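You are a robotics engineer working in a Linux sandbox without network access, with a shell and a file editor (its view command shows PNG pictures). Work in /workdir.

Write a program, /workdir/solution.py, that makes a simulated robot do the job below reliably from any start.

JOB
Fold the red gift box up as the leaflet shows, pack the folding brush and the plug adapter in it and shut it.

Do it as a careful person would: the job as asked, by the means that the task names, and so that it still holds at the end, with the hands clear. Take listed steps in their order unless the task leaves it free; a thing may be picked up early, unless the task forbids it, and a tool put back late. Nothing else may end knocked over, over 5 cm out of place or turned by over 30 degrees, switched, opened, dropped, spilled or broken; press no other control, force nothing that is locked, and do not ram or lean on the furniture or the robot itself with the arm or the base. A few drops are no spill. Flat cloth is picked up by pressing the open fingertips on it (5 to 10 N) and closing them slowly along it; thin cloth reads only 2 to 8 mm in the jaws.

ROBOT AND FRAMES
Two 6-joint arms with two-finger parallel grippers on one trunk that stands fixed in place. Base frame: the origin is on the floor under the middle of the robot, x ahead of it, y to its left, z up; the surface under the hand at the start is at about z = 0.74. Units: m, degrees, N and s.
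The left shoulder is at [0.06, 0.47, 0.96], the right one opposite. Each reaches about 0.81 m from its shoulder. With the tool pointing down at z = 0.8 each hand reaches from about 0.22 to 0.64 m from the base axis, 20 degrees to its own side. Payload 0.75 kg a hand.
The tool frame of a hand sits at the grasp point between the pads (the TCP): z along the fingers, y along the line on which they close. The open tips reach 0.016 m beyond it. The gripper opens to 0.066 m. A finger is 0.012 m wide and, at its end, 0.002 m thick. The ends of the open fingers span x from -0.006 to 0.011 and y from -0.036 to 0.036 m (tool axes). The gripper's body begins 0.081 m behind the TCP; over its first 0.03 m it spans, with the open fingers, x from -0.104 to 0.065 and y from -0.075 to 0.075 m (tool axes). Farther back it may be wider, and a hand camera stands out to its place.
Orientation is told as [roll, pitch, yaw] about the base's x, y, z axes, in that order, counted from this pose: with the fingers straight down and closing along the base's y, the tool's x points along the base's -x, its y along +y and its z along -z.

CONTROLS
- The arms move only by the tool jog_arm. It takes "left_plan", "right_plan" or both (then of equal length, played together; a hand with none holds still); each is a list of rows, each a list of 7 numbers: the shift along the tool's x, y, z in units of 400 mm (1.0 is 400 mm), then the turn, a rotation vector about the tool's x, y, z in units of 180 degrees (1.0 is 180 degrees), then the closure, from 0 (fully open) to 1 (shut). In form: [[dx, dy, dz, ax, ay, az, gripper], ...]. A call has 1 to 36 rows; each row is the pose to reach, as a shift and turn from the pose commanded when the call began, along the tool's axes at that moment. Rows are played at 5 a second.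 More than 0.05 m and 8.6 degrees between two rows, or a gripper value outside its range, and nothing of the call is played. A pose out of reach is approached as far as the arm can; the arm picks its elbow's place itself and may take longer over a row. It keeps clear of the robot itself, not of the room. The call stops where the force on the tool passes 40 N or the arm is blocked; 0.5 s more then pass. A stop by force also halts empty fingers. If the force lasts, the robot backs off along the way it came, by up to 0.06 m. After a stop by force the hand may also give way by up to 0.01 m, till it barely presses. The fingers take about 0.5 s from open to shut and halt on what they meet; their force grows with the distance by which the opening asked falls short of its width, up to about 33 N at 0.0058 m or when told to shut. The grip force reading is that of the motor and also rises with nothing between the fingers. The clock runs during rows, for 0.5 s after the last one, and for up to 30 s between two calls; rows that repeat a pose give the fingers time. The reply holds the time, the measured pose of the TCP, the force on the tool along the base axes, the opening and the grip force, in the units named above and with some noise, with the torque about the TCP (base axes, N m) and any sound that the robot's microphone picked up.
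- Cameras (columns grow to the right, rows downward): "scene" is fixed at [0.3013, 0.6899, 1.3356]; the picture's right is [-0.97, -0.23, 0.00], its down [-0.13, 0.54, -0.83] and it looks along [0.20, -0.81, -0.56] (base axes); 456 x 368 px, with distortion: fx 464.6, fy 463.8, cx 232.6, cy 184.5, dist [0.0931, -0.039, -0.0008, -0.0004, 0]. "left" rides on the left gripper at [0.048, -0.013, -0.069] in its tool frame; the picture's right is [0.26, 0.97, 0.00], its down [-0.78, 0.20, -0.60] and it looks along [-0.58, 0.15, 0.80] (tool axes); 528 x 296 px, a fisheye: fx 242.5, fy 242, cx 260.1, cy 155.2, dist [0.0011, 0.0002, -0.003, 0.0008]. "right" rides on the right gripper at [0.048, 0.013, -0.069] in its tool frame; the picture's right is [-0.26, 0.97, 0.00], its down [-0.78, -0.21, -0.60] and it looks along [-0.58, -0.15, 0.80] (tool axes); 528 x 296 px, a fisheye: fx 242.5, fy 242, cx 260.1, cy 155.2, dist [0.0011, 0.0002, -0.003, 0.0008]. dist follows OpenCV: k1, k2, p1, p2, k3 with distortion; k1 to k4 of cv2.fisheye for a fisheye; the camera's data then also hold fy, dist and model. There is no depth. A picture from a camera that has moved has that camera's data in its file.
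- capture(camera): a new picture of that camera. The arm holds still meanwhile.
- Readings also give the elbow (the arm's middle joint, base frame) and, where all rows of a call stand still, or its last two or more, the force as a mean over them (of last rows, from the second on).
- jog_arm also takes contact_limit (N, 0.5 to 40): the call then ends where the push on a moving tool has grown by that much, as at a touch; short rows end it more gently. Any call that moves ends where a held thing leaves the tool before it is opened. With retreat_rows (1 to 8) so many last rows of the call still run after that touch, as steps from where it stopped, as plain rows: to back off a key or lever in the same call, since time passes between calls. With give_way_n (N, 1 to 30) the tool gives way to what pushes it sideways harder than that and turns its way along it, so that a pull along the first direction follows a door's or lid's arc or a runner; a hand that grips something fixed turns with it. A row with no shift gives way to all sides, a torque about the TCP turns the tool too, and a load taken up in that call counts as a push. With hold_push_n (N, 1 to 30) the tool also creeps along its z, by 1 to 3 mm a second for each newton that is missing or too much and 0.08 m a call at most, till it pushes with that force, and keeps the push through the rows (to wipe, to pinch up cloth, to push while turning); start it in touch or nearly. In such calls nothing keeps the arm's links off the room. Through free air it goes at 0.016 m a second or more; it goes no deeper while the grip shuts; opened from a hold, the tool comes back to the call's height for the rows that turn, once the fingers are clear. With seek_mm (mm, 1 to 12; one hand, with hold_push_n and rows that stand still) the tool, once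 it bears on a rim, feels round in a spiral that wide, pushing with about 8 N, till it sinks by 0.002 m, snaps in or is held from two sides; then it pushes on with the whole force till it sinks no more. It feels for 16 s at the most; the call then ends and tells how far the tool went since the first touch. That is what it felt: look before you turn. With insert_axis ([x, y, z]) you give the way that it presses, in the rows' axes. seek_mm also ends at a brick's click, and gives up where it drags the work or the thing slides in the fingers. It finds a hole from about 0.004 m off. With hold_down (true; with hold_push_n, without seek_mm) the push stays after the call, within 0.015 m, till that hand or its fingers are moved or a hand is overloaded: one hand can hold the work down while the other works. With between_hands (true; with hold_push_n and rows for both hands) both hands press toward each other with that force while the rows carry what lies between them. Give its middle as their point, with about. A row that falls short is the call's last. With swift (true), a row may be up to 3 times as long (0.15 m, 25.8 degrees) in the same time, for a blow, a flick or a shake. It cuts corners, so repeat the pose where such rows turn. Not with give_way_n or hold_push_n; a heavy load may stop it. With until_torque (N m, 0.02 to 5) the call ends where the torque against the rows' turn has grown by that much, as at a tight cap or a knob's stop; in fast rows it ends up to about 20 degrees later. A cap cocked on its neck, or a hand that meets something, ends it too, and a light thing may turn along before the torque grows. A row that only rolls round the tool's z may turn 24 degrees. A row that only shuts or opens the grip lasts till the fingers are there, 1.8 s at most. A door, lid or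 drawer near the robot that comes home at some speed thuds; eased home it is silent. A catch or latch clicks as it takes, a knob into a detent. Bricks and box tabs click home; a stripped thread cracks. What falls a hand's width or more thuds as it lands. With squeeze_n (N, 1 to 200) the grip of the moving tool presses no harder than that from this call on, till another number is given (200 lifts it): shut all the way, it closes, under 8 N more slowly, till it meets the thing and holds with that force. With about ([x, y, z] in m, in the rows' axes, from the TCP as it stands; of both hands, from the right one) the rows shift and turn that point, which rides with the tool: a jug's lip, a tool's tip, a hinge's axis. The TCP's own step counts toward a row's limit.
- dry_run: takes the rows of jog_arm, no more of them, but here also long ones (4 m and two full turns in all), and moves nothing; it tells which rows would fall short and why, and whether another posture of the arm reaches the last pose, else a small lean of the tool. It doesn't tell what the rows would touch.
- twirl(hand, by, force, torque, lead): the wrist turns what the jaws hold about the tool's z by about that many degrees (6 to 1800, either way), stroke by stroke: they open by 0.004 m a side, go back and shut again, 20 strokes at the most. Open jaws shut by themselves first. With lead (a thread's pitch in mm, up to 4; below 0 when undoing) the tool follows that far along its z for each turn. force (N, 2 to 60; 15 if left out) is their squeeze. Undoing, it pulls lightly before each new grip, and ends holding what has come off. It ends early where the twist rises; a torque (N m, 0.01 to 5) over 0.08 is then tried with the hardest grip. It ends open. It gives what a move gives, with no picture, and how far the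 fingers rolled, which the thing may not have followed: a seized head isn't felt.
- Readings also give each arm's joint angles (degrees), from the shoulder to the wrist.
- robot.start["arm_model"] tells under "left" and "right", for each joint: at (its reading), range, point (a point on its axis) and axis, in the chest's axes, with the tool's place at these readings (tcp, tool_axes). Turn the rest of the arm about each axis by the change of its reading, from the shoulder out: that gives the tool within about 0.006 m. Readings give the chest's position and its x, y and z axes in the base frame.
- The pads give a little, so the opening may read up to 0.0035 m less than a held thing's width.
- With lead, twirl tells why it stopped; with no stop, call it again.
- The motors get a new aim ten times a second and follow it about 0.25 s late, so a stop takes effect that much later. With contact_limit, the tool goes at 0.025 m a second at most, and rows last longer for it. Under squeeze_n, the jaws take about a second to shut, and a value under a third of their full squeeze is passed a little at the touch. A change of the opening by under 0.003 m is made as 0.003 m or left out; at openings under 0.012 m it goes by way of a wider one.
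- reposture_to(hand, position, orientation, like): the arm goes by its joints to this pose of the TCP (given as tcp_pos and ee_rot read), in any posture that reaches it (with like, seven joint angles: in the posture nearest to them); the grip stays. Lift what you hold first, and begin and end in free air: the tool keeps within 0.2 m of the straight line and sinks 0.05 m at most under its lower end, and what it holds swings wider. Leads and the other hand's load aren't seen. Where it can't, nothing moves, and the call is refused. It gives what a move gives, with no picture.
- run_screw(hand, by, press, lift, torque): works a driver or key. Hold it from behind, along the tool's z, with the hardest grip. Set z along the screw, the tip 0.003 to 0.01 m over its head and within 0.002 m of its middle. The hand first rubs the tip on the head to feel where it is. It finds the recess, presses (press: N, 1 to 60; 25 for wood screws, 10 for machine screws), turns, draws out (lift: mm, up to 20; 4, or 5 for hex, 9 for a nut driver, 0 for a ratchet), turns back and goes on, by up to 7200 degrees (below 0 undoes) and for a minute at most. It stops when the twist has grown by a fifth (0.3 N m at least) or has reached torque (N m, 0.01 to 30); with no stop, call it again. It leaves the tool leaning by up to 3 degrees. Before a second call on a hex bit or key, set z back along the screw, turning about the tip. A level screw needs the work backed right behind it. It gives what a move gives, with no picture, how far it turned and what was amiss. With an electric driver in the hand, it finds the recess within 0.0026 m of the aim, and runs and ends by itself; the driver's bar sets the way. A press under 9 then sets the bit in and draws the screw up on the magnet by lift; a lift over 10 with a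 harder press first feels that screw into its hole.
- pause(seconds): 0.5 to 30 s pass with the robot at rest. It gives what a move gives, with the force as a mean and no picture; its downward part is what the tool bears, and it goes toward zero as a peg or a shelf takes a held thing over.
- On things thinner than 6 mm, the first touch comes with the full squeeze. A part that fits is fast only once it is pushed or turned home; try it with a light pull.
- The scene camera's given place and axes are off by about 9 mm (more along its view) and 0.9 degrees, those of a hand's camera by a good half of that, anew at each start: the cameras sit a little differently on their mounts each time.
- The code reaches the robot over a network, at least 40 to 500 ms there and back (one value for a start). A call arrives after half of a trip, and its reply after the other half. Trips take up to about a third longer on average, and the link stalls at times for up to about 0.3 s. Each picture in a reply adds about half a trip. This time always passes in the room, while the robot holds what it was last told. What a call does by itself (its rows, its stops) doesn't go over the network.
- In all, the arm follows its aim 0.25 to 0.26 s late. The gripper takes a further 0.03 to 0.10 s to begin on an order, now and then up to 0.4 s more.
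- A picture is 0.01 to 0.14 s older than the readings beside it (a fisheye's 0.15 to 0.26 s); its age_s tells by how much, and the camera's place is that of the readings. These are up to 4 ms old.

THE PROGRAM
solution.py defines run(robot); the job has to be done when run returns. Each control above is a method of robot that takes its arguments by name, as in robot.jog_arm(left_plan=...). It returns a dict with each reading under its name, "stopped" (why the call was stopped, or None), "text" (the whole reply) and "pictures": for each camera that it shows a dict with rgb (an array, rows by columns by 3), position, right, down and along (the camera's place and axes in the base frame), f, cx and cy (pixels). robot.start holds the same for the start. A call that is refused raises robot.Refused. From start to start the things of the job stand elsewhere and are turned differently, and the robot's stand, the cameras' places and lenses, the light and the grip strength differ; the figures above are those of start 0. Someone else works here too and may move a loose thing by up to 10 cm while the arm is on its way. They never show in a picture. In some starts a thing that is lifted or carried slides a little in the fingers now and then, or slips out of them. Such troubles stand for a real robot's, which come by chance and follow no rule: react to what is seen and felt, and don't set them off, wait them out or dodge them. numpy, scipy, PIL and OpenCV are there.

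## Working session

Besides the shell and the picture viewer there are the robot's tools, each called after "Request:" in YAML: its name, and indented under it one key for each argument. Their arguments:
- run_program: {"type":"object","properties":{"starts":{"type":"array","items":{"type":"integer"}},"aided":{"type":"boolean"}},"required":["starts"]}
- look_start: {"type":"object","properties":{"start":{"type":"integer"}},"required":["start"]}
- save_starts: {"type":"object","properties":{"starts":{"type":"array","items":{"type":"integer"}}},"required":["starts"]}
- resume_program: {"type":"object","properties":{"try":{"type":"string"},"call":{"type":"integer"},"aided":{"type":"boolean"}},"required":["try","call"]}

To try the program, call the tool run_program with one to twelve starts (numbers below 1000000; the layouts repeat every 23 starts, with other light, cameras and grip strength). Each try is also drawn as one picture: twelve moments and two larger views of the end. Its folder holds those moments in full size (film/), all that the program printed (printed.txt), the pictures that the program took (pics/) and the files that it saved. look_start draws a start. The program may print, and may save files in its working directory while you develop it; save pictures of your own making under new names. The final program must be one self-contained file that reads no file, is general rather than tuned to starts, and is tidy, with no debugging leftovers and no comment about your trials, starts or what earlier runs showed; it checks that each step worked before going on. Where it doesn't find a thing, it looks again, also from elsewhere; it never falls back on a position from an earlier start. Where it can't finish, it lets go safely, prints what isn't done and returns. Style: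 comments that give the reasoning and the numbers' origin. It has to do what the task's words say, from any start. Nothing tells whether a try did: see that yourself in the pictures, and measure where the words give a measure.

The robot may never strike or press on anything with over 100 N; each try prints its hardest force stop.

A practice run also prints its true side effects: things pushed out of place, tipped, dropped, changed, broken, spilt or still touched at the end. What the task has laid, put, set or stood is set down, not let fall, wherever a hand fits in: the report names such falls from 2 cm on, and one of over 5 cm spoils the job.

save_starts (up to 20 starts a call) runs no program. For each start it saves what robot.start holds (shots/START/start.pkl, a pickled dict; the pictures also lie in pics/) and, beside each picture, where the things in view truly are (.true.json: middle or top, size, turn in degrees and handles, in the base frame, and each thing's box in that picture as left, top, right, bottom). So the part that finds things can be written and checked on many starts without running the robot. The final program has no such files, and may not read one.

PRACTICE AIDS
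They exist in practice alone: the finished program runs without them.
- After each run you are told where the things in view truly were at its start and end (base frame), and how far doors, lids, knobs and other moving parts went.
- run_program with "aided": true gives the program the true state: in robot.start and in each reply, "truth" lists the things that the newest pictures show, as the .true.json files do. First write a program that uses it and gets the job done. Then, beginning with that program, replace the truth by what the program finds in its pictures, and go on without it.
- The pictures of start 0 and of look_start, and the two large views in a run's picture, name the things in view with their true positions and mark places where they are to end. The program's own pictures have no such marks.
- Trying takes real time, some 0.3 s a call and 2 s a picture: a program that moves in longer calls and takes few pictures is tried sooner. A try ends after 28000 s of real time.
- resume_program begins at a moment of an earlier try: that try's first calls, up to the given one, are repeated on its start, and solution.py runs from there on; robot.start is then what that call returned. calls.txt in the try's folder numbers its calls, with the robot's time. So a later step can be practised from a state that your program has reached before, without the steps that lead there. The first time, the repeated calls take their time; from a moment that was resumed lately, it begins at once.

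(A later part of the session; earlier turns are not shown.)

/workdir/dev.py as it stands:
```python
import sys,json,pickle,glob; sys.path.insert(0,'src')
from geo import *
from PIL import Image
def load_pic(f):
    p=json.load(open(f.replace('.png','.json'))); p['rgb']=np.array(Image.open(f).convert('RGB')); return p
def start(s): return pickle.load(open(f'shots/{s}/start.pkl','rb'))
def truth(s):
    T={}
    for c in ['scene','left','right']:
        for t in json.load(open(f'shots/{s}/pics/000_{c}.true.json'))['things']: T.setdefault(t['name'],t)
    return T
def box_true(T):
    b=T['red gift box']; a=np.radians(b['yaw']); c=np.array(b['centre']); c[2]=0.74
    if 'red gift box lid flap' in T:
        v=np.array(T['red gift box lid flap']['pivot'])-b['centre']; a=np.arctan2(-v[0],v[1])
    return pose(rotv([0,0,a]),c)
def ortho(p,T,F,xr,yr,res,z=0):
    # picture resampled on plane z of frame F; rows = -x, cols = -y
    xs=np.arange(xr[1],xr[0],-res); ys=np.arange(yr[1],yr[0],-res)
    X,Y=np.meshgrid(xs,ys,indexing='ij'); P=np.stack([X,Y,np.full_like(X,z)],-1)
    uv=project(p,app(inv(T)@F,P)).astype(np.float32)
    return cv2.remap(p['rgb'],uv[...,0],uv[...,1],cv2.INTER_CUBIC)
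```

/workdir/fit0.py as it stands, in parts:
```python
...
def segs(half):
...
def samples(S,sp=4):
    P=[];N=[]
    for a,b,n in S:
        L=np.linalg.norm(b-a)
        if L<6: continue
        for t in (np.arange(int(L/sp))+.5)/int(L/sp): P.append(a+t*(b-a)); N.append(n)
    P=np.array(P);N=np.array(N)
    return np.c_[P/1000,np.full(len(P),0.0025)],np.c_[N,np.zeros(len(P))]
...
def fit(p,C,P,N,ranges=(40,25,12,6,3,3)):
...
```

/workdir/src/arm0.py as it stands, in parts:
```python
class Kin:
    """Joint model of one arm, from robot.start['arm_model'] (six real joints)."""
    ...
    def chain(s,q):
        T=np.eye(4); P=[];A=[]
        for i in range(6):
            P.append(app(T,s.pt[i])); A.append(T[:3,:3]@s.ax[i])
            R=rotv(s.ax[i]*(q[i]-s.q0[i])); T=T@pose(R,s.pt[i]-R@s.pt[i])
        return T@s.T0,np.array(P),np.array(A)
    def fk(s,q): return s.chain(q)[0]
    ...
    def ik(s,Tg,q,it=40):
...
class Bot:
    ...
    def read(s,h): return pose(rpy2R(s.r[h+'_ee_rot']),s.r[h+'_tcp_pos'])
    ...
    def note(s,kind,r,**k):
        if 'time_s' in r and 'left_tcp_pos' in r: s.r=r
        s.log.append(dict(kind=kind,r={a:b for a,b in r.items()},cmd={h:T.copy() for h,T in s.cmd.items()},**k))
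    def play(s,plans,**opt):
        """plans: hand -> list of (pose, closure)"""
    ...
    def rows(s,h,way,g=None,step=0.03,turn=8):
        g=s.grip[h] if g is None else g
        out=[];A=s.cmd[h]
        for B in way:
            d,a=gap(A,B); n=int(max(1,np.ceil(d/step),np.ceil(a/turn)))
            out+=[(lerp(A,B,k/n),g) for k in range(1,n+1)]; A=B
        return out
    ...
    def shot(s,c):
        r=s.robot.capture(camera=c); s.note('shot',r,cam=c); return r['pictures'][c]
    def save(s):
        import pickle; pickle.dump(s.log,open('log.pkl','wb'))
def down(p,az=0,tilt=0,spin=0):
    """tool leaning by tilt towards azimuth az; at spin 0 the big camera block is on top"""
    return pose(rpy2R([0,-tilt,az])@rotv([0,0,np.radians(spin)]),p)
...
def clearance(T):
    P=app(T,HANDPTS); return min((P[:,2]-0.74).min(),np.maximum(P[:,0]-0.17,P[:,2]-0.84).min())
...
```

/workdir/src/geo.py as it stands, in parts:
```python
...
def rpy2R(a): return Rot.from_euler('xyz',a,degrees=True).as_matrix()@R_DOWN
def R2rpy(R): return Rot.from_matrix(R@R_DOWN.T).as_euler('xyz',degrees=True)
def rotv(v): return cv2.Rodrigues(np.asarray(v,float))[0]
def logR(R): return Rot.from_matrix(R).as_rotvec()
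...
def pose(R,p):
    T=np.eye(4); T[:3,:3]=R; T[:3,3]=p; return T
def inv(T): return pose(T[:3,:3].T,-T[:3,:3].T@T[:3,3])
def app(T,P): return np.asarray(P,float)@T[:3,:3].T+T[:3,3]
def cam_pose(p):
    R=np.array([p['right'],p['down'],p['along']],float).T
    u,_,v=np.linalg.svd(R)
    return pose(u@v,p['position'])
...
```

Request:
run_program:
  starts: [8,14,3]
  aided: true

```text
start 8: the program ran to its end; ended at 194 s after 102 calls; force stops 0; side effects: none; picture: runs/005_start8/film.png
truly, at the start (base frame, m): red gift box middle [0.355, -0.144, 0.741], turned 2.0 degrees; folding brush middle [0.575, -0.019, 0.75], turned 47.0 degrees; red gift box inside top [0.355, -0.142, 0.743], turned 2.0 degrees; plug adapter middle [0.59, -0.214, 0.751], turned -128.0 degrees; red gift box lid middle [0.348, 0.041, 0.741], turned to -0.0 degrees (shut 90.0, open 0.0); red gift box back wall middle [0.352, -0.049, 0.741], turned to -0.0 degrees (shut 90.0, open 0.0); red gift box lid flap middle [0.344, 0.126, 0.741], turned to -0.0 degrees (shut 90.0, open 0.0); red gift box right lid wing middle [0.456, 0.049, 0.741], turned to 0.0 degrees (shut 90.0, open 0.0); red gift box left lid wing middle [0.24, 0.04, 0.741], turned to 0.0 degrees (shut 90.0, open 0.0); red gift box right back ear middle [0.472, -0.047, 0.741], turned to 0.0 degrees (shut 90.0, open 0.0); red gift box left back ear middle [0.232, -0.056, 0.741], turned to 0.0 degrees (shut 90.0, open 0.0); short finger middle [0.465, 0.195, 0.76], turned -90.0 degrees; red gift box inner wall middle [0.362, -0.302, 0.741], turned to -0.0 degrees (shut 90.0, open 0.0); red gift box wall top middle [0.361, -0.271, 0.741], turned to -0.0 degrees (shut 90.0, open 0.0); red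 gift box front wall middle [0.359, -0.239, 0.741], turned to -0.0 degrees (shut 90.0, open 0.0); red gift box right side middle [0.475, -0.139, 0.741], turned to -0.0 degrees (shut 90.0, open 0.0)
truly, at the end (base frame, m): red gift box middle [0.355, -0.144, 0.741], turned 2.0 degrees; folding brush middle [0.575, -0.019, 0.75], turned 47.0 degrees; red gift box inside top [0.355, -0.142, 0.743], turned 2.0 degrees; plug adapter middle [0.59, -0.214, 0.751], turned -128.0 degrees; red gift box inner wall middle [0.362, -0.302, 0.741], turned to -0.0 degrees (shut 90.0, open 0.0); red gift box wall top middle [0.361, -0.271, 0.741], turned to -0.0 degrees (shut 90.0, open 0.0); long finger middle [0.465, 0.245, 0.766], turned -90.0 degrees; red gift box front wall middle [0.359, -0.239, 0.741], turned to -0.0 degrees (shut 90.0, open 0.0); red gift box left front ear middle [0.239, -0.241, 0.741], turned to -0.0 degrees (shut 90.0, open 0.0); short finger middle [0.515, 0.245, 0.76], turned -90.0 degrees; red gift box right front ear middle [0.479, -0.232, 0.741], turned to -0.0 degrees (shut 90.0, open 0.0); short finger middle [0.465, 0.195, 0.76], turned -90.0 degrees; short finger middle [0.565, 0.245, 0.76], turned -90.0 degrees; long finger middle [0.515, 0.195, 0.766], turned -90.0 degrees; long finger middle [0.565, 0.195, 0.766], turned -90.0 degrees
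truly, parts that move: red gift box lid turns from 90 (shut) to 0 (open) degrees: -0 at the start, -0 to -0 on the way, -0 at the end; red gift box back wall turns from 90 (shut) to 0 (open) degrees: -0 at the start, -0 to -0 on the way, -0 at the end; red gift box lid flap turns from 90 (shut) to 0 (open) degrees: -0 at the start, -0 to -0 on the way, -0 at the end; red gift box right lid wing turns from 90 (shut) to 0 (open) degrees: 0 at the start, 0 to 0 on the way, 0 at the end; red gift box left lid wing turns from 90 (shut) to 0 (open) degrees: 0 at the start, 0 to 0 on the way, 0 at the end; red gift box right back ear turns from 90 (shut) to 0 (open) degrees: 0 at the start, 0 to 0 on the way, 0 at the end; red gift box left back ear turns from 90 (shut) to 0 (open) degrees: 0 at the start, 0 to 0 on the way, 0 at the end; red gift box inner wall turns from 90 (shut) to 0 (open) degrees: -0 at the start, -0 to -0 on the way, -0 at the end
  STOP None ['right hand out of reach, approached as far as the arm can: row 2 (row 2: joint 6 at its end (1 is at the shoulder); short by 0.01 m and 1.0 degrees)']

start 14: the program ran to its end; ended at 159 s after 100 calls; force stops 0; side effects: none; picture: runs/005_start14/film.png
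truly, at the start (base frame, m): red gift box middle [0.338, -0.085, 0.741], turned -4.0 degrees; folding brush middle [0.579, -0.013, 0.75], turned -112.0 degrees; red gift box inside top [0.338, -0.083, 0.743], turned -4.0 degrees; plug adapter middle [0.652, -0.219, 0.751], turned 24.0 degrees; lamp lens middle [0.487, 0.685, 0.753], turned -90.0 degrees; heat dial middle [0.487, 0.747, 0.748], turned -50.0 degrees; small roller middle [0.487, 0.809, 0.771], turned -90.0 degrees; medium roller middle [0.559, 0.685, 0.771], turned -90.0 degrees; air baffle middle [0.52, 0.585, 0.752], turned -90.0 degrees; small roller middle [0.559, 0.747, 0.771], turned -90.0 degrees; red gift box inner wall middle [0.326, -0.243, 0.741], turned to -0.0 degrees (shut 90.0, open 0.0); red gift box wall top middle [0.328, -0.212, 0.741], turned to -0.0 degrees (shut 90.0, open 0.0); medium roller middle [0.559, 0.809, 0.771], turned -90.0 degrees; red gift box front wall middle [0.331, -0.18, 0.741], turned to -0.0 degrees (shut 90.0, open 0.0); red gift box right front ear middle [0.451, -0.187, 0.741], turned to -0.0 degrees (shut 90.0, open 0.0); large roller middle [0.631, 0.685, 0.771], turned -90.0 degrees
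truly, at the end (base frame, m): red gift box middle [0.338, -0.085, 0.741], turned -4.0 degrees; folding brush middle [0.579, -0.013, 0.75], turned -112.0 degrees; red gift box inside top [0.338, -0.083, 0.743], turned -4.0 degrees; plug adapter middle [0.652, -0.219, 0.751], turned 24.0 degrees; center button middle [0.5, 0.505, 0.749], turned -90.0 degrees; air baffle middle [0.52, 0.585, 0.752], turned -90.0 degrees; diffuser bowl middle [0.615, 0.42, 0.796], turned -90.0 degrees; long finger middle [0.515, 0.295, 0.766], turned -90.0 degrees; red gift box inner wall middle [0.326, -0.243, 0.741], turned to -0.0 degrees (shut 90.0, open 0.0); medium roller middle [0.559, 0.685, 0.771], turned -90.0 degrees; heat dial middle [0.487, 0.747, 0.748], turned -50.0 degrees; red gift box wall top middle [0.328, -0.212, 0.741], turned to -0.0 degrees (shut 90.0, open 0.0); short finger middle [0.565, 0.295, 0.76], turned -90.0 degrees; short finger middle [0.515, 0.245, 0.76], turned -90.0 degrees; small roller middle [0.559, 0.747, 0.771], turned -90.0 degrees; small roller middle [0.487, 0.809, 0.771], turned -90.0 degrees
truly, parts that move: red gift box inner wall turns from 90 (shut) to 0 (open) degrees: -0 at the start, -0 to -0 on the way, -0 at the end; red gift box wall top turns from 90 (shut) to 0 (open) degrees: -0 at the start, -0 to -0 on the way, -0 at the end; red gift box front wall turns from 90 (shut) to 0 (open) degrees: -0 at the start, -0 to -0 on the way, -0 at the end; red gift box right front ear turns from 90 (shut) to 0 (open) degrees: -0 at the start, -0 to -0 on the way, -0 at the end; red gift box left front ear turns from 90 (shut) to 0 (open) degrees: -0 at the start, -0 to -0 on the way, -0 at the end; red gift box right side turns from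 90 (shut) to 0 (open) degrees: -0 at the start, -0 to -0 on the way, -0 at the end; red gift box left side turns from 90 (shut) to 0 (open) degrees: -0 at the start, -0 to -0 on the way, -0 at the end; red gift box left lid wing turns from 90 (shut) to 0 (open) degrees: 0 at the start, 0 to 0 on the way, 0 at the end
  STOP None ["left hand out of reach, approached as far as the arm can: row 1 (row 1: the arm can't take that pose from this posture; short by 0.02 m and 0.0 degrees)"]

start 3: the program ran to its end; ended at 160 s after 97 calls; force stops 0; side effects: none; picture: runs/005_start3/film.png
truly, at the start (base frame, m): red gift box middle [0.337, -0.035, 0.741], turned -11.0 degrees; folding brush middle [0.621, 0.116, 0.75], turned 104.0 degrees; red gift box inside top [0.337, -0.033, 0.743], turned -11.0 degrees; plug adapter middle [0.577, -0.158, 0.751], turned 73.0 degrees; lamp lens middle [0.487, 0.685, 0.753], turned -90.0 degrees; small roller middle [0.487, 0.809, 0.771], turned -90.0 degrees; red gift box left front ear middle [0.201, -0.103, 0.741], turned to -0.0 degrees (shut 90.0, open 0.0); red gift box front wall middle [0.318, -0.129, 0.741], turned to -0.0 degrees (shut 90.0, open 0.0); heat dial middle [0.487, 0.746, 0.748], turned -50.0 degrees; red gift box wall top middle [0.312, -0.16, 0.741], turned to -0.0 degrees (shut 90.0, open 0.0); red gift box inner wall middle [0.306, -0.191, 0.741], turned to -0.0 degrees (shut 90.0, open 0.0); medium roller middle [0.559, 0.684, 0.771], turned -90.0 degrees; red gift box left side middle [0.219, -0.012, 0.741], turned to -0.0 degrees (shut 90.0, open 0.0); small roller middle [0.559, 0.746, 0.771], turned -90.0 degrees; air baffle middle [0.52, 0.585, 0.752], turned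 -90.0 degrees; medium roller middle [0.559, 0.809, 0.771], turned -90.0 degrees
truly, at the end (base frame, m): red gift box middle [0.337, -0.035, 0.741], turned -11.0 degrees; folding brush middle [0.621, 0.116, 0.75], turned 104.0 degrees; red gift box inside top [0.337, -0.033, 0.743], turned -11.0 degrees; plug adapter middle [0.577, -0.158, 0.751], turned 73.0 degrees; center button middle [0.5, 0.505, 0.749], turned -90.0 degrees; air baffle middle [0.52, 0.585, 0.752], turned -90.0 degrees; lamp lens middle [0.487, 0.685, 0.753], turned -90.0 degrees; diffuser bowl middle [0.615, 0.42, 0.796], turned -90.0 degrees; long finger middle [0.515, 0.295, 0.766], turned -90.0 degrees; medium roller middle [0.559, 0.684, 0.771], turned -90.0 degrees; red gift box lid flap middle [0.389, 0.23, 0.741], turned to -0.0 degrees (shut 90.0, open 0.0); short finger middle [0.565, 0.295, 0.76], turned -90.0 degrees; short finger middle [0.515, 0.245, 0.76], turned -90.0 degrees; small roller middle [0.559, 0.746, 0.771], turned -90.0 degrees; red gift box inner wall middle [0.306, -0.191, 0.741], turned to -0.0 degrees (shut 90.0, open 0.0); face plate middle [0.655, 0.573, 0.751], turned -90.0 degrees
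truly, parts that move: red gift box left front ear turns from 90 (shut) to 0 (open) degrees: -0 at the start, -0 to -0 on the way, -0 at the end; red gift box front wall turns from 90 (shut) to 0 (open) degrees: -0 at the start, -0 to -0 on the way, -0 at the end; red gift box wall top turns from 90 (shut) to 0 (open) degrees: -0 at the start, -0 to -0 on the way, -0 at the end; red gift box inner wall turns from 90 (shut) to 0 (open) degrees: -0 at the start, -0 to -0 on the way, -0 at the end; red gift box left side turns from 90 (shut) to 0 (open) degrees: -0 at the start, -0 to -0 on the way, -0 at the end; red gift box lid flap turns from 90 (shut) to 0 (open) degrees: -0 at the start, -0 to -0 on the way, -0 at the end; red gift box back wall turns from 90 (shut) to 0 (open) degrees: -0 at the start, -0 to -0 on the way, -0 at the end; red gift box lid turns from 90 (shut) to 0 (open) degrees: -0 at the start, -0 to -0 on the way, -0 at the end
```

```bash
ls /workdir/runs
```

```text
003_start0
004_start8
005_start14
005_start3
005_start8
```

```bash
cd /workdir; cat > cal1.py <<'E'
from fit0 import *
import fit0
exec(open('src/arm0.py').read())
half=[(0,-187),(33,-187),(34.5,-190),(65,-190),(66.5,-187),(86.5,-187),(89,-124),(92,-123.5),(92,-64),(94.5,-64),(94.5,-123),(137,-123),(146.5,-104.5),(146.5,-63),(148.5,-63),(148.5,63),(146.5,63),(146.5,104),(137,122.3),(94.5,122.3),(94.5,64),(92,64),(92,124),(88,124),(88,128.5),(96,130),(107,137),(117,148),(127,163),(137,182),(137,221.5),(88,239.5),(88,246.6),(82,247),(70.5,295),(0,295)]
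P,N=samples(segs(half)); keep=~((np.abs(P[:,0])<0.096)&(np.abs(P[:,0])>0.0905)&(np.abs(P[:,1])<.123)&(np.abs(N[:,0])>.9))&~((np.abs(P[:,0])<.075)&(np.abs(P[:,1])<.07)); P=P[keep];N=N[keep]
out={}
for s in (8,14,3):
    L=pickle.load(open(f'runs/005_start{s}/log.pkl','rb')); F=box_true(truth(s)); D=[]
    E={'left':np.eye(3),'right':np.eye(3)}
    for i,e in enumerate(L):
        if e['kind']!='shot': continue
        h=e['cam']; p=e['r']['pictures'][h]; T0=cam_pose(p); best=None
        for R in (np.eye(3),E[h]):
            C,k,er=fit(p,inv(pose(R@T0[:3,:3],T0[:3,3]))@F,P,N)
            if best is None or er/k<best[2]/best[1]: best=(C,k,er)
        C,k,er=best; T1=F@inv(C)
        if er<0.5 and k>100:
            E[h]=T1[:3,:3]@T0[:3,:3].T
            D.append(dict(h=h,q=np.radians(np.array(e['r'][h+'_joint angles'])[Kin.J]),T=pose(rpy2R(e['r'][h+'_ee_rot']),e['r'][h+'_tcp_pos']),cam=T0,true=T1,k=k,er=er,cmd=e['cmd'][h],force=e['r'][h+'_force'],i=i))
        if s==8: print(h,k,round(er,2),np.round((T1[:3,3]-T0[:3,3])*1000,1),np.round(np.degrees(logR(T1[:3,:3]@T0[:3,:3].T)),2),np.round(e['r'][h+'_joint angles']).astype(int)[Kin.J],np.round((np.array(e['r'][h+'_tcp_pos'])-e['cmd'][h][:3,3])*1000,1))
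    out[s]=D; print(s,len(D))
pickle.dump(out,open('cal1.pkl','wb'))
E
python3 cal1.py
```

```text
Traceback (most recent call last):
  File "/workdir/cal1.py", line 19, in <module>
    D.append(dict(h=h,q=np.radians(np.array(e['r'][h+'_joint angles'])[Kin.J]),T=pose(rpy2R(e['r'][h+'_ee_rot']),e['r'][h+'_tcp_pos']),cam=T0,true=T1,k=k,er=er,cmd=e['cmd'][h],force=e['r'][h+'_force'],i=i))
                                            ~~~~~~^^^^^^^^^^^^^^^^^^^
KeyError: 'left_joint angles'
```

```bash
cd /workdir; python3 - <<'E'
import pickle
L=pickle.load(open(f'runs/005_start8/log.pkl','rb'))
for i,e in enumerate(L):
    if e['kind']=='shot':
        print(list(e['r']),e['r']['text']); print(list(L[i-1]['r']),L[i-1]['r']['text']); break
E
sed -i "s/h=e\['cam'\]; p=e\['r'\]\['pictures'\]\[h\];/h=e['cam']; p=e['r']['pictures'][h]; e=L[i-1];/" cal1.py; python3 cal1.py
```

```text
['stopped', 'text', 'taken', 'truth', 'pictures'] taken
['stopped', 'text', 'time_s', 'left_tcp_pos', 'left_ee_rot', 'left_force', 'left_mean force', 'left_torque', 'left_finger_gap', 'left_grip_force', 'left_joint angles', 'left_elbow', 'right_tcp_pos', 'right_ee_rot', 'right_force', 'right_mean force', 'right_torque', 'right_finger_gap', 'right_grip_force', 'right_joint angles', 'right_elbow', "left joints allow a turn about the tool's z of", 'chest position', 'chest axes', 'truth', 'pictures'] time_s: 16.6
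left_tcp_pos: [0.2475, 0.096, 0.9386]
left_ee_rot: [-1.8, -13.4, -59.0]
left_force: [-1.9, 4.8, -0.6]
left_mean force: [-2.14, 5.54, -0.77]
left_torque: [0.03, 0.05, -0.03]
left_finger_gap: 0.066
left_grip_force: 0.1
left_joint angles: [62.9, 7.1, 0.0, 106.0, 1.2, 53.5, 3.1]
left_elbow: [0.1039, 0.3851, 1.2499]
right_tcp_pos: [0.3497, -0.4981, 0.9983]
right_ee_rot: [0.7, 0.4, -0.1]
right_force: [4.2, 0.0, 0.5]
right_mean force: [3.59, 0.19, 0.73]
right_torque: [-0.05, 0.06, -0.07]
right_finger_gap: 0.066
right_grip_force: 0.2
right_joint angles: [-6.0, -11.1, 0.0, 114.2, 0.7, 77.4, -6.1]
right_elbow: [0.0601, -0.4699, 1.266]
left joints allow a turn about the tool's z of: [170.0, -170.0]
chest position: [0.0, 0.0, 0.9598]
chest axes: [[1.0, 0.0, 0.0], [0.0, 1.0, 0.0], [0.0, 0.0, 1.0]]
left 253 0.16 [ 0.5 -8.1 -3.9] [ 0.46 -3.8  -1.01] [ 63   7 106   1  54   3] [-0.3  4.8  1.1]
left 259 0.19 [ 0.2 -7.  -7.2] [ 0.93 -3.88 -0.7 ] [63 18 91 11 67 14] [-2.6  2.4  1.3]
left 242 0.21 [ -4.1 -12.6  -3.5] [-0.61 -4.17 -1.61] [ 72  27  78 -23  69 -22] [0.7 3.4 1.6]
left 157 0.14 [ -1.4 -10.9  -3.6] [-0.32 -3.44 -1.76] [ 65  48  66 -11  49 -17] [-0.7 -0.1  2. ]
left 233 0.22 [ -5.6 -10.2  -7.7] [ 0.02 -4.71 -0.47] [ 67  42  56  -2  85 -29] [  0.4   2.7 -12.6]
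left 224 0.23 [ -4.5 -10.6  -3.7] [ 0.68 -4.1  -0.5 ] [ 56  42  55  -1  87 -65] [-2.6  1.   1.2]
left 230 0.2 [ -5.2 -10.   -4.6] [ 0.99 -4.21 -0.44] [ 54  39  64   9  80 -59] [-0.7 -0.6 -7.1]
left 200 0.22 [-1.9 -9.6 -4.3] [ 1.37 -3.57 -0.83] [ 45  44  68  14  62 -58] [ 0.6 -2.3  6.3]
left 236 0.22 [-3.2 -9.5 -2. ] [ 1.18 -3.69 -0.9 ] [ 45  36  73  10  63 -74] [-2.  -2.5 -7.1]
left 226 0.25 [ -3.8 -11.3  -1.1] [ 0.39 -3.55 -1.29] [ 53  24  87   0  50 -68] [ 1.  -0.5 -5.8]
left 230 0.2 [ -5.3 -11.6  -2.6] [-0.04 -3.21 -1.82] [ 60  23 108  14  27 -70] [ 3.1 -0.4  0.6]
left 246 0.27 [-4.2 -9.9 -3.1] [ 0.19 -3.49 -1.66] [ 57  22 108  13  31 -54] [-1.3 -1.2 -3.4]
left 270 0.23 [ -1.5 -10.4  -2.7] [ 0.02 -3.56 -1.85] [ 59  14 107  -7  46 -36] [-1.1  5.1 -7.2]
left 191 0.21 [ -5.  -10.2  -5.6] [ 0.43 -4.17 -0.49] [ 60  55  46   3  80 -52] [2.3 2.1 2.7]
left 232 0.16 [ -1.2 -10.5  -4.8] [ 1.42 -3.94 -0.14] [ 48  51  42   3  91 -42] [ -2.2   0.9 -10.8]
left 212 0.17 [ -1.5 -10.2  -5.4] [ 0.89 -4.18 -0.31] [ 57  56  36  -3  93 -27] [-1.1  0.6  2.4]
left 139 0.14 [-8.7 -8.1 -2.6] [-1.04 -2.96 -1.67] [  68   61   33  -25   60 -103] [ 2.  -0.5  2.7]
left 96 0.13 [-11.5  -7.6  -4.8] [-0.34 -2.42 -2.38] [  59   51   65   -9   30 -150] [ -0.9   1.7 -11.1]
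left 164 0.19 [-4.7 -3.7 -6.1] [ 0.66 -3.34 -0.89] [ 66  59  41 -11  63 121] [2.7 1.7 1.1]
left 126 0.14 [-7.9 -4.1 -6.3] [ 0.61 -3.18 -0.89] [ 67  55  44  -8  62 148] [  2.7   2.6 -11.6]
left 221 0.19 [-6.4 -3.8 -6.4] [-0.1  -3.03 -0.67] [ 80  47  48 -11  59 134] [  1.5   0.7 -13.7]
left 129 0.12 [-12.6  -7.3  -9.8] [ 3.03 -2.3  -0.87] [ 40  54  56  52  63 124] [ 2.  -1.3  6.9]
left 206 0.16 [ -8.2 -14.   -1.3] [-0.18 -1.52 -3.55] [ 66  19 116 -75  18  34] [ 3.2  0.4 -1.5]
right 214 0.14 [ 8.4 -9.4 -7.7] [-1.77 -0.7   2.75] [ 51  10 109   0  64   2] [ 0.1 -4.8 -0.5]
right 142 0.11 [ 4.6 -5.6 -9. ] [-2.34 -0.54  2.26] [ 51  23 104   4  49  42] [ 0.3 -4.1 -0.1]
right 180 0.15 [  1.6  -4.9 -11.1] [-2.63 -1.36  2.4 ] [ 60  16 104  -5  56  82] [ 0.8 -4.8 -9.2]
right 154 0.11 [ -3.9  -0.9 -12.5] [-2.83 -1.26  2.67] [ 54  22  97   0  55 128] [-1.4 -1.2  0.6]
right 184 0.26 [ -7.2  -0.4 -12.4] [-2.32 -1.81  2.65] [ 54  24  93  13  50 134] [ 1.5 -5.  -1.5]
right 146 0.11 [ -1.6  -4.1 -13. ] [-2.41 -1.22  2.59] [ 53  30  94   0  37 103] [0.1 2.6 3.7]
right 199 0.13 [ -1.9  -6.7 -11.1] [-2.11 -1.42  2.28] [ 61  34  72   4  82 108] [ 2.8 -3.4 -2.1]
right 199 0.17 [ -4.3  -4.7 -12.3] [-2.32 -1.73  2.4 ] [ 60  34  75   2  73 129] [ 0.6  1.5 -1. ]
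right 189 0.14 [ -8.6   1.5 -11.3] [-2.69 -1.82  2.49] [ 51  34  68   7  81 147] [ -2.   -1.5 -14.1]
right 205 0.18 [ -3.2  -4.1 -11.9] [-2.36 -1.3   2.16] [ 53  47  56   4  79 118] [ 3.1 -3.5 -0.6]
right 266 0.16 [  0.9 -10.7 -12.2] [-1.94 -2.03  2.49] [72 38 72 -7 74 93] [  4.   -0.9 -12. ]
right 207 0.14 [12.4 -9.1 -4.4] [-2.04 -1.5   2.79] [ 72  15 108 -34  61  39] [ 2.1  0.3 -4.4]
right 205 0.22 [  3.4  -6.  -10.5] [-2.46 -1.49  2.6 ] [ 59   2 124  -7  37  63] [ 0.5  1.1 -3.2]
right 267 0.15 [11.7 -7.  -7. ] [-1.86 -1.    3.05] [ 56  -7 132  -5  43 -18] [ 1.2  1.8 -1.4]
right 215 0.15 [ 5.7  1.1 -6.7] [-1.94 -0.74  2.89] [ 37  12 108   9  55 -80] [-2.1 -0.4 -0.1]
right 245 0.19 [ 4.5  4.1 -6.6] [-1.28  0.06  3.26] [  14   17  113   29   58 -118] [4.  2.6 4.9]
right 211 0.15 [ 2.9  2.  -7.9] [-1.61 -0.41  2.37] [  34   39   74   21   76 -117] [-0.2 -0.6  0.6]
right 242 0.17 [ 3.3  5.2 -7.3] [-2.47 -0.7   2.58] [  45   28   90   -4   49 -135] [ 2.4 -1.3 -7.8]
right 190 0.18 [ 3.3  3.1 -8.3] [-2.56 -1.8   1.88] [  80   33   88  -54   58 -135] [ 4.1 -4.7 -1.9]
right 202 0.18 [ 3.4  7.7 -6.5] [-2.74 -1.1   2.47] [ 58  12 125 -70  23 -92] [ 0.4  2.4 -3.3]
right 281 0.16 [ 1.3 -4.1 -9.6] [-0.95 -0.44  3.14] [ 19  -9 150  56  43 -62] [2.4 2.7 0.3]
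right 326 0.16 [-3.1 11.8 -5.4] [-1.94 -0.1   2.91] [  5  19 109  52  49 124] [-3.5  3.4 -0.1]
right 223 0.18 [-5.4 10.6 -3.7] [-2.18 -0.83  3.12] [ 14   9 116  42  53 146] [ 3.2 -0.6 -2.9]
right 86 0.09 [ 3.6  7.  -6.1] [-2.42 -0.36  3.81] [ 45  25 113  30  20 171] [-1.5 -2.   0.9]
8 45
14 47
3 44
```

```bash
cd /workdir; cat > cal2.py <<'E'
from dev import *
from scipy.optimize import least_squares
exec(open('src/arm0.py').read())
out=pickle.load(open('cal1.pkl','rb'))
np.set_printoptions(linewidth=200,suppress=True,precision=2)
def grav(k,q):
    T,P,A=k.chain(q)
    ms=[(0.8,(P[1]+P[2])/2,2),(0.75,(P[2]+P[4])/2,4),(0.1,(P[4]+P[5])/2,5),(0.75,app(T,[-0.015,0,-0.12]),6)]
    return np.array([sum(np.dot(A[j],np.cross(c-P[j],[0,0,-9.81*m])) for m,c,n in ms if n>j) for j in range(6)])
for s,D in out.items():
  st=start(s)
  for h in('left','right'):
    k=Kin(st['arm_model'][h],np.array([0,0,.96])); d=[x for x in D if x['h']==h]
    e=np.array([np.r_[(k.fk(x['q'])[:3,3]-x['T'][:3,3])*1000,np.degrees(logR(k.fk(x['q'])[:3,:3]@x['T'][:3,:3].T))] for x in d])
    print(s,h,'fk err',e.mean(0),e.std(0))
    M=inv(st_T:=pose(rpy2R(st[h+'_ee_rot']),st[h+'_tcp_pos']))@cam_pose(st['pictures'][h])
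    for x in d: x['g']=grav(k,x['q']); x['Tr']=x['cam']@inv(M)
    for name,use in [('base+mount',(1,0,0,0)),('off+mount',(0,1,0,0)),('base+off',(1,1,0,0)),('base+off+flex',(1,1,1,0)),('off+flex+back',(0,1,1,1)),('all',(1,1,1,1))]:
        def res(v,pr=True):
            r=[]
            for x in d:
                dq=use[1]*v[12:18]+use[2]*v[18:24]*x['g']/np.array([1,5,3,.5,.7,.1])+use[3]*v[24:30]*np.tanh(x['g']/np.array([1,.5,.3,.05,.07,.02]))
                B=pose(rotv(v[:3]*use[0]),k.pt[1]-rotv(v[:3]*use[0])@k.pt[1]+v[3:6]*use[0])
                T=B@k.fk(x['q']+dq)@inv(k.fk(x['q']))@x['Tr']@M@pose(rotv(v[6:9]),v[9:12])
                Dl=inv(x['true'])@T
                c=np.array([0,0,.13])
                r+=list((app(Dl,c)-c)*1000)+list(logR(Dl[:3,:3])*200)
            return np.r_[r,v*10] if pr else np.array(r).reshape(-1,6)
        v=least_squares(res,np.zeros(30)).x; r=res(v,False)
        print('   ',name.ljust(14),r[:,:3].std(0),np.degrees(r[:,3:].std(0)/200))
        if name in('base+off+flex',): print('      base',np.degrees(v[:3]),v[3:6]*1000,'mount',np.degrees(v[6:9]),v[9:12]*1000,'\n      off',np.degrees(v[12:18]),'flex',np.degrees(v[18:24]))
E
python3 cal2.py
```

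```text
8 left fk err [-0.06  0.14 -0.13  0.03  0.03  0.02] [0.3  0.17 0.33 0.04 0.04 0.05]
    base+mount     [4.21 4.66 3.39] [0.75 0.96 0.6 ]
    off+mount      [1.01 0.74 0.96] [0.18 0.31 0.12]
    base+off       [0.74 0.5  0.53] [0.12 0.19 0.09]
    base+off+flex  [0.73 0.45 0.48] [0.14 0.2  0.09]
      base [ 0.48 -0.37 -0.53] [-3.46 -1.84  0.95] mount [-0.38  0.76 -0.3 ] [-0.74  0.94  5.78] 
      off [ 0.53 -0.21  0.44 -3.17 -1.52  0.37] flex [-0.    0.13 -0.29 -0.01  0.16  0.04]
    off+flex+back  [1.05 0.69 0.89] [0.19 0.28 0.12]
    all            [0.71 0.45 0.48] [0.14 0.2  0.09]
8 right fk err [ 0.04  0.05  0.11  0.02 -0.01  0.  ] [0.26 0.23 0.29 0.05 0.05 0.05]
    base+mount     [2.3 3.4 3.1] [0.81 0.54 0.48]
    off+mount      [1.54 1.27 0.79] [0.27 0.37 0.2 ]
    base+off       [1.23 0.76 0.57] [0.19 0.31 0.14]
    base+off+flex  [1.26 0.73 0.57] [0.19 0.29 0.13]
      base [-0.09 -0.65  0.28] [4.83 0.26 3.11] mount [-0.21  0.72 -0.69] [-4.9  -4.07  7.03] 
      off [ 0.28  0.44  0.62 -1.8   0.3  -0.25] flex [0.   0.02 0.04 0.24 0.12 0.28]
    off+flex+back  [1.52 1.22 0.77] [0.27 0.36 0.19]
    all            [1.26 0.72 0.55] [0.2  0.29 0.13]
14 left fk err [ 0.06  0.03  0.13 -0.02  0.    0.01] [0.27 0.23 0.27 0.04 0.04 0.05]
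    base+mount     [4.67 6.91 4.58] [1.13 0.84 1.09]
    off+mount      [1.13 0.89 0.94] [0.29 0.33 0.17]
    base+off       [1.   0.54 0.57] [0.13 0.25 0.11]
    base+off+flex  [0.99 0.53 0.55] [0.13 0.24 0.12]
      base [ 0.85  0.21 -0.65] [-6.74 -6.53 -0.81] mount [ 0.14 -1.16  1.14] [0.33 2.42 3.26] 
      off [ 0.65 -0.53 -0.25 -4.95 -1.6   0.27] flex [ 0.    0.06  0.12 -0.31 -0.15 -0.08]
    off+flex+back  [1.09 0.87 0.95] [0.27 0.32 0.16]
    all            [0.99 0.54 0.55] [0.13 0.23 0.12]
14 right fk err [ 0.03 -0.09 -0.   -0.01  0.   -0.01] [0.29 0.22 0.39 0.05 0.05 0.05]
    base+mount     [1.23 1.07 1.06] [0.21 0.22 0.18]
    off+mount      [1.28 0.79 1.02] [0.24 0.3  0.18]
    base+off       [0.96 0.47 0.4 ] [0.1  0.17 0.08]
    base+off+flex  [0.93 0.47 0.35] [0.1  0.18 0.08]
      base [-0.    0.52  0.09] [-1.18 -3.9  -2.58] mount [ 0.09  0.65 -0.13] [  0.49  -0.06 -10.05] 
      off [ 0.09 -0.53 -0.14  0.49 -0.12 -0.48] flex [ 0.    0.13 -0.44 -0.1  -0.09  0.05]
    off+flex+back  [1.17 0.7  0.82] [0.25 0.31 0.14]
    all            [0.91 0.46 0.35] [0.1  0.18 0.08]
3 left fk err [-0.02  0.04 -0.05  0.   -0.01 -0.  ] [0.25 0.27 0.36 0.05 0.05 0.05]
    base+mount     [4.35 4.47 3.35] [0.95 0.89 0.95]
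    off+mount      [1.45 0.85 0.55] [0.16 0.22 0.12]
    base+off       [0.75 0.42 0.53] [0.09 0.21 0.08]
    base+off+flex  [0.71 0.38 0.47] [0.09 0.17 0.08]
      base [0.46 0.26 0.62] [ 4.95 -1.67 -2.79] mount [-0.11  0.29 -0.43] [-2.4  -0.76 -4.38] 
      off [-0.62 -1.19  1.27  2.77  2.41 -0.28] flex [ 0.    0.19 -0.96 -0.55 -0.41  0.05]
    off+flex+back  [1.01 0.59 0.5 ] [0.18 0.24 0.12]
    all            [0.72 0.39 0.46] [0.09 0.16 0.09]
3 right fk err [ 0.01 -0.03 -0.07  0.01  0.01 -0.01] [0.29 0.27 0.29 0.05 0.05 0.05]
    base+mount     [14.   14.9   4.09] [2.   3.44 0.64]
    off+mount      [15.75 15.06  4.71] [2.95 3.6  0.86]
    base+off       [14.6  13.76  3.07] [2.35 3.11 0.91]
    base+off+flex  [15.35 11.25  3.91] [2.43 2.4  1.17]
      base [-20.71  17.34  -3.41] [-62.38  34.76 -93.32] mount [ 0.18  0.36 -5.06] [  6.37  47.57 -90.31] 
      off [ -3.41 -16.52 -15.79  -0.8    4.94   1.74] flex [  0.    -2.35   5.08 -18.9  -11.55  -1.9 ]
    off+flex+back  [14.56 13.7   4.98] [3.28 3.14 1.83]
    all            [15.01 10.79  3.7 ] [2.57 2.46 1.31]
```

```bash
cd /workdir; cat > cal3.py <<'E'
from dev import *
exec(open('src/arm0.py').read())
np.set_printoptions(linewidth=200,suppress=True,precision=2)
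src=open('cal2.py').read(); exec(src[src.index('def grav'):src.index('for s,D in')])
for s in (8,14,3):
  L=pickle.load(open(f'runs/005_start{s}/log.pkl','rb')); st=start(s)
  for h in('left','right'):
    k=Kin(st['arm_model'][h],np.array([0,0,.96])); qp=None; E=[];S=[];G=[]
    for i,e in enumerate(L):
        if e['kind']!='jog': continue
        q=np.radians(np.array(e['r'][h+'_joint angles'])[Kin.J]); qc,_=k.ik(e['cmd'][h],q); qr,_=k.ik(pose(rpy2R(e['r'][h+'_ee_rot']),e['r'][h+'_tcp_pos']),q)
        if qp is not None and i+1<len(L) and L[i+1].get('cam')==h:
            E.append(np.degrees(qr-qc)); S.append(np.degrees(qc-qp)); G.append(grav(k,q))
            if s==8 and h=='right': print(E[-1],S[-1].round(0),G[-1])
        qp=qc
    E=np.array(E);S=np.array(S);G=np.array(G); o=[]
    for j in range(6):
        m=np.abs(S[:,j])>3; A=np.c_[np.sign(S[m,j]),G[m,j],np.ones(m.sum())]; c=np.linalg.lstsq(A,E[m,j],rcond=None)[0]; o.append((c.round(2).tolist(),round(float((E[m,j]-A@c).std()),2)))
    print(s,h,o)
E
python3 cal3.py
```

```text
8 left [([-0.11, 0.0, 0.01], 0.1), ([-0.72, 0.2, -1.34], 0.18), ([-0.41, 0.0, 0.01], 0.26), ([-0.17, -0.24, -0.13], 0.21), ([-0.05, -0.6, 0.13], 0.22), ([-0.42, -0.95, 0.1], 0.23)]
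[-0.23 -0.38  0.67 -0.51  0.02  0.26] [ 57.  22.  -6.   1. -13.   8.] [ 0.    5.42  3.25 -0.    0.08  0.  ]
[-0.2  -0.31  0.52 -0.5   0.07  0.04] [  0.  13.  -4.   4. -15.  40.] [0.   6.37 2.99 0.03 0.12 0.01]
[-0.27  0.94  0.51 -0.4  -0.12 -0.08] [ 9. -8. -0. -9.  7. 41.] [0.   5.92 3.2  0.13 0.06 0.01]
[ 0.21 -0.32  0.39 -0.44 -0.01 -0.39] [-7.  8. -6.  5. -2. 46.] [ 0.    6.45  3.12  0.08 -0.01  0.01]
[-0.28 -0.11  0.31 -0.76  0.45  0.01] [ 1.  2. -5. 13. -5.  6.] [ 0.    6.77  3.27 -0.04  0.06  0.  ]
[ 0.31 -0.14 -0.57 -0.66  0.53  0.91] [ -2.   5.   2. -13. -13. -31.] [0.   7.1  3.18 0.09 0.18 0.04]
[-0.21  0.04  0.34 -0.69 -0.02  0.08] [  8.   4. -23.   5.  45.   6.] [ 0.    7.59  3.34  0.06 -0.12 -0.02]
[ 0.25  0.35 -0.44 -0.58  0.03 -0.22] [-1. -0.  3. -2. -9. 21.] [ 0.    7.59  3.33  0.06 -0.09 -0.  ]
[ 0.2   1.44  0.26 -0.32  0.09 -0.47] [-9. -1. -8.  4.  9. 18.] [ 0.    7.65  3.41 -0.02 -0.13 -0.01]
[-0.34  0.22 -0.31 -0.39  0.58  0.35] [  3.  14. -11.  -2.  -3. -30.] [ 0.    8.54  3.45  0.05 -0.07 -0.01]
[-0.33  1.8  -0.75 -0.35  0.11  0.42] [ 19. -10.  17. -12.  -4. -25.] [ 0.    7.88  3.33  0.18 -0.06 -0.01]
[-0.02  1.28 -0.76 -0.41  0.74  0.64] [ -0. -22.  36. -27. -14. -55.] [ 0.    5.79  3.1   0.29 -0.02 -0.05]
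[ 0.34  0.74 -0.26 -1.   -0.08  0.13] [-13. -12.  15.  28. -23.  25.] [0.   4.55 3.14 0.11 0.23 0.02]
[ 0.3   0.78 -0.57 -0.68  0.24  0.69] [ -3.  -9.   8.   1.   6. -81.] [ 0.    3.64  3.2  -0.    0.24 -0.01]
[ 0.28 -0.27  0.38 -0.36 -0.09  0.53] [-20.  20. -24.  14.  12. -62.] [ 0.    5.59  3.19 -0.16  0.07 -0.01]
[ 0.25 -0.56 -0.42  0.08 -0.29  0.29] [-22.   5.   6.  20.   4. -38.] [ 0.    5.5   2.69 -0.28 -0.17 -0.  ]
[-0.02  0.05 -0.21 -0.12  0.43  0.15] [ 19.  21. -40.  -8.  17.   1.] [ 0.    7.81  3.21 -0.3  -0.15 -0.  ]
[-0.2   1.33 -0.76 -0.3   0.45  0.72] [ 11. -13.  16. -25. -26. -19.] [ 0.    7.03  3.28 -0.04  0.07 -0.01]
[-0.39  0.13  0.35 -0.4   0.46  0.11] [ 35.   7.  -3. -51.   8.   1.] [ 0.    7.31  3.1   0.36 -0.17  0.07]
[ 0.34  0.92 -0.62 -0.11  0.51 -0.3 ] [-22. -22.  38. -16. -35.  43.] [ 0.    5.07  2.69  0.14 -0.06  0.01]
[ 0.4   0.48 -0.48  0.48 -0.23 -0.41] [-39. -21.  25. 126.  21.  30.] [ 0.    2.68  2.44 -0.24 -0.14  0.05]
[ 0.35 -0.19  0.49  0.48  0.15 -0.69] [-14.  28. -42.  -4.   6. 186.] [ 0.    5.87  2.89 -0.28 -0.14 -0.05]
[-0.25  0.87 -0.55  0.1   0.04 -0.2 ] [ 10. -11.   8. -10.   4.  21.] [ 0.    5.01  2.96 -0.27 -0.13 -0.06]
[ 0.07 -0.39  0.25 -1.53  0.36  1.5 ] [ 30.  17.  -4. -10. -33.  24.] [ 0.    6.13  2.6  -0.1   0.09 -0.03]
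8 right [([-0.25, 0.0, 0.05], 0.11), ([-0.75, 0.22, -0.91], 0.12), ([-0.44, -0.25, 0.62], 0.22), ([-0.07, -1.11, -0.38], 0.4), ([-0.14, -0.3, 0.18], 0.24), ([-0.31, -1.1, 0.25], 0.41)]
14 left [([-0.25, 0.0, -0.05], 0.11), ([-0.7, 0.18, 0.06], 0.31), ([-0.32, -0.81, 3.03], 0.74), ([-0.02, 1.59, -1.08], 0.77), ([-0.1, 0.72, 0.06], 0.35), ([-0.23, -19.96, 0.16], 0.67)]
14 right [([-0.22, 0.0, -0.07], 0.14), ([-0.62, 0.19, -1.03], 0.21), ([-0.32, -0.5, 1.39], 0.53), ([0.01, 0.22, -0.29], 0.24), ([-0.2, -0.81, 0.29], 0.41), ([-0.2, 1.42, 0.07], 0.25)]
3 left [([-0.17, 0.0, 0.0], 0.15), ([-0.78, 0.1, 0.57], 0.15), ([-0.5, -0.29, 1.76], 0.33), ([-0.14, -0.1, -1.32], 0.39), ([-0.13, 0.73, -0.28], 0.25), ([-0.27, 7.81, 0.44], 0.36)]
3 right [([-0.21, 0.0, 0.04], 0.08), ([-0.66, 0.18, -0.85], 0.12), ([-0.51, -0.68, 2.0], 0.25), ([-0.17, -0.5, -0.06], 0.22), ([-0.09, 0.12, 0.22], 0.19), ([-0.24, -1.73, 0.08], 0.16)]
```

```bash
cd /workdir; cat > exp1.py <<'E'
def run(robot):
    import os
    print(os.getcwd(),os.listdir('.'),os.path.exists('/workdir/cal1.pkl'))
    b=Bot(robot); rng=np.random.default_rng(1)
    try:
        home={'left':down([0.36,0.12,0.9],-45,20),'right':down([0.36,-0.3,0.9],30,10)}
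        for h in ('right','left'):
            T=home[h]; r=robot.reposture_to(hand=h,position=list(T[:3,3]),orientation=list(R2rpy(T[:3,:3]))); b.cmd[h]=T; b.note('rep',r); print(r['stopped'],r['time_s'])
        for g in (0,.25,.5,.75,1):
            b.play({h:[(b.cmd[h],g)]*3 for h in home}); print(g,b.r['left_finger_gap'],b.r['right_finger_gap'],b.r['left_grip_force'])
            b.shot('left'); b.shot('right')
        q={h:b.kin[h].ik(b.cmd[h],b.q(h))[0] for h in home}; q0=dict(q)
        for i in range(120):
            pl={}
            for h in home:
                while True:
                    sc=rng.choice([.3,1,3,8]); qn=q[h]+np.radians(rng.normal(0,sc,6)*[.6,1,1,2,2,2]); T=b.kin[h].fk(qn); p=T[:3,3]
                    if clearance(T)>0.07 and (p[1]>0.08 if h=='left' else p[1]<-0.2) and abs(p[1])<0.4 and p[2]<1.0 and p[0]<0.5 and 0.4<qn[2]<2.3 and qn[1]<1.1 and 0.4<qn[4]<1.9 and abs(qn[3])<1.5 and abs(qn[5])<2.5: break
                n=4; pl[h]=[(b.kin[h].fk(q[h]+(qn-q[h])*(k+1)/n),1) for k in range(n)]; q[h]=qn
                pl[h]=b.rows(h,[x[0] for x in pl[h]]); pl[h]+=[pl[h][-1]]*3
            b.play(pl)
    finally: b.save()
E
cat src/geo.py src/arm0.py exp1.py > solution.py
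```

```text
(no output)
```

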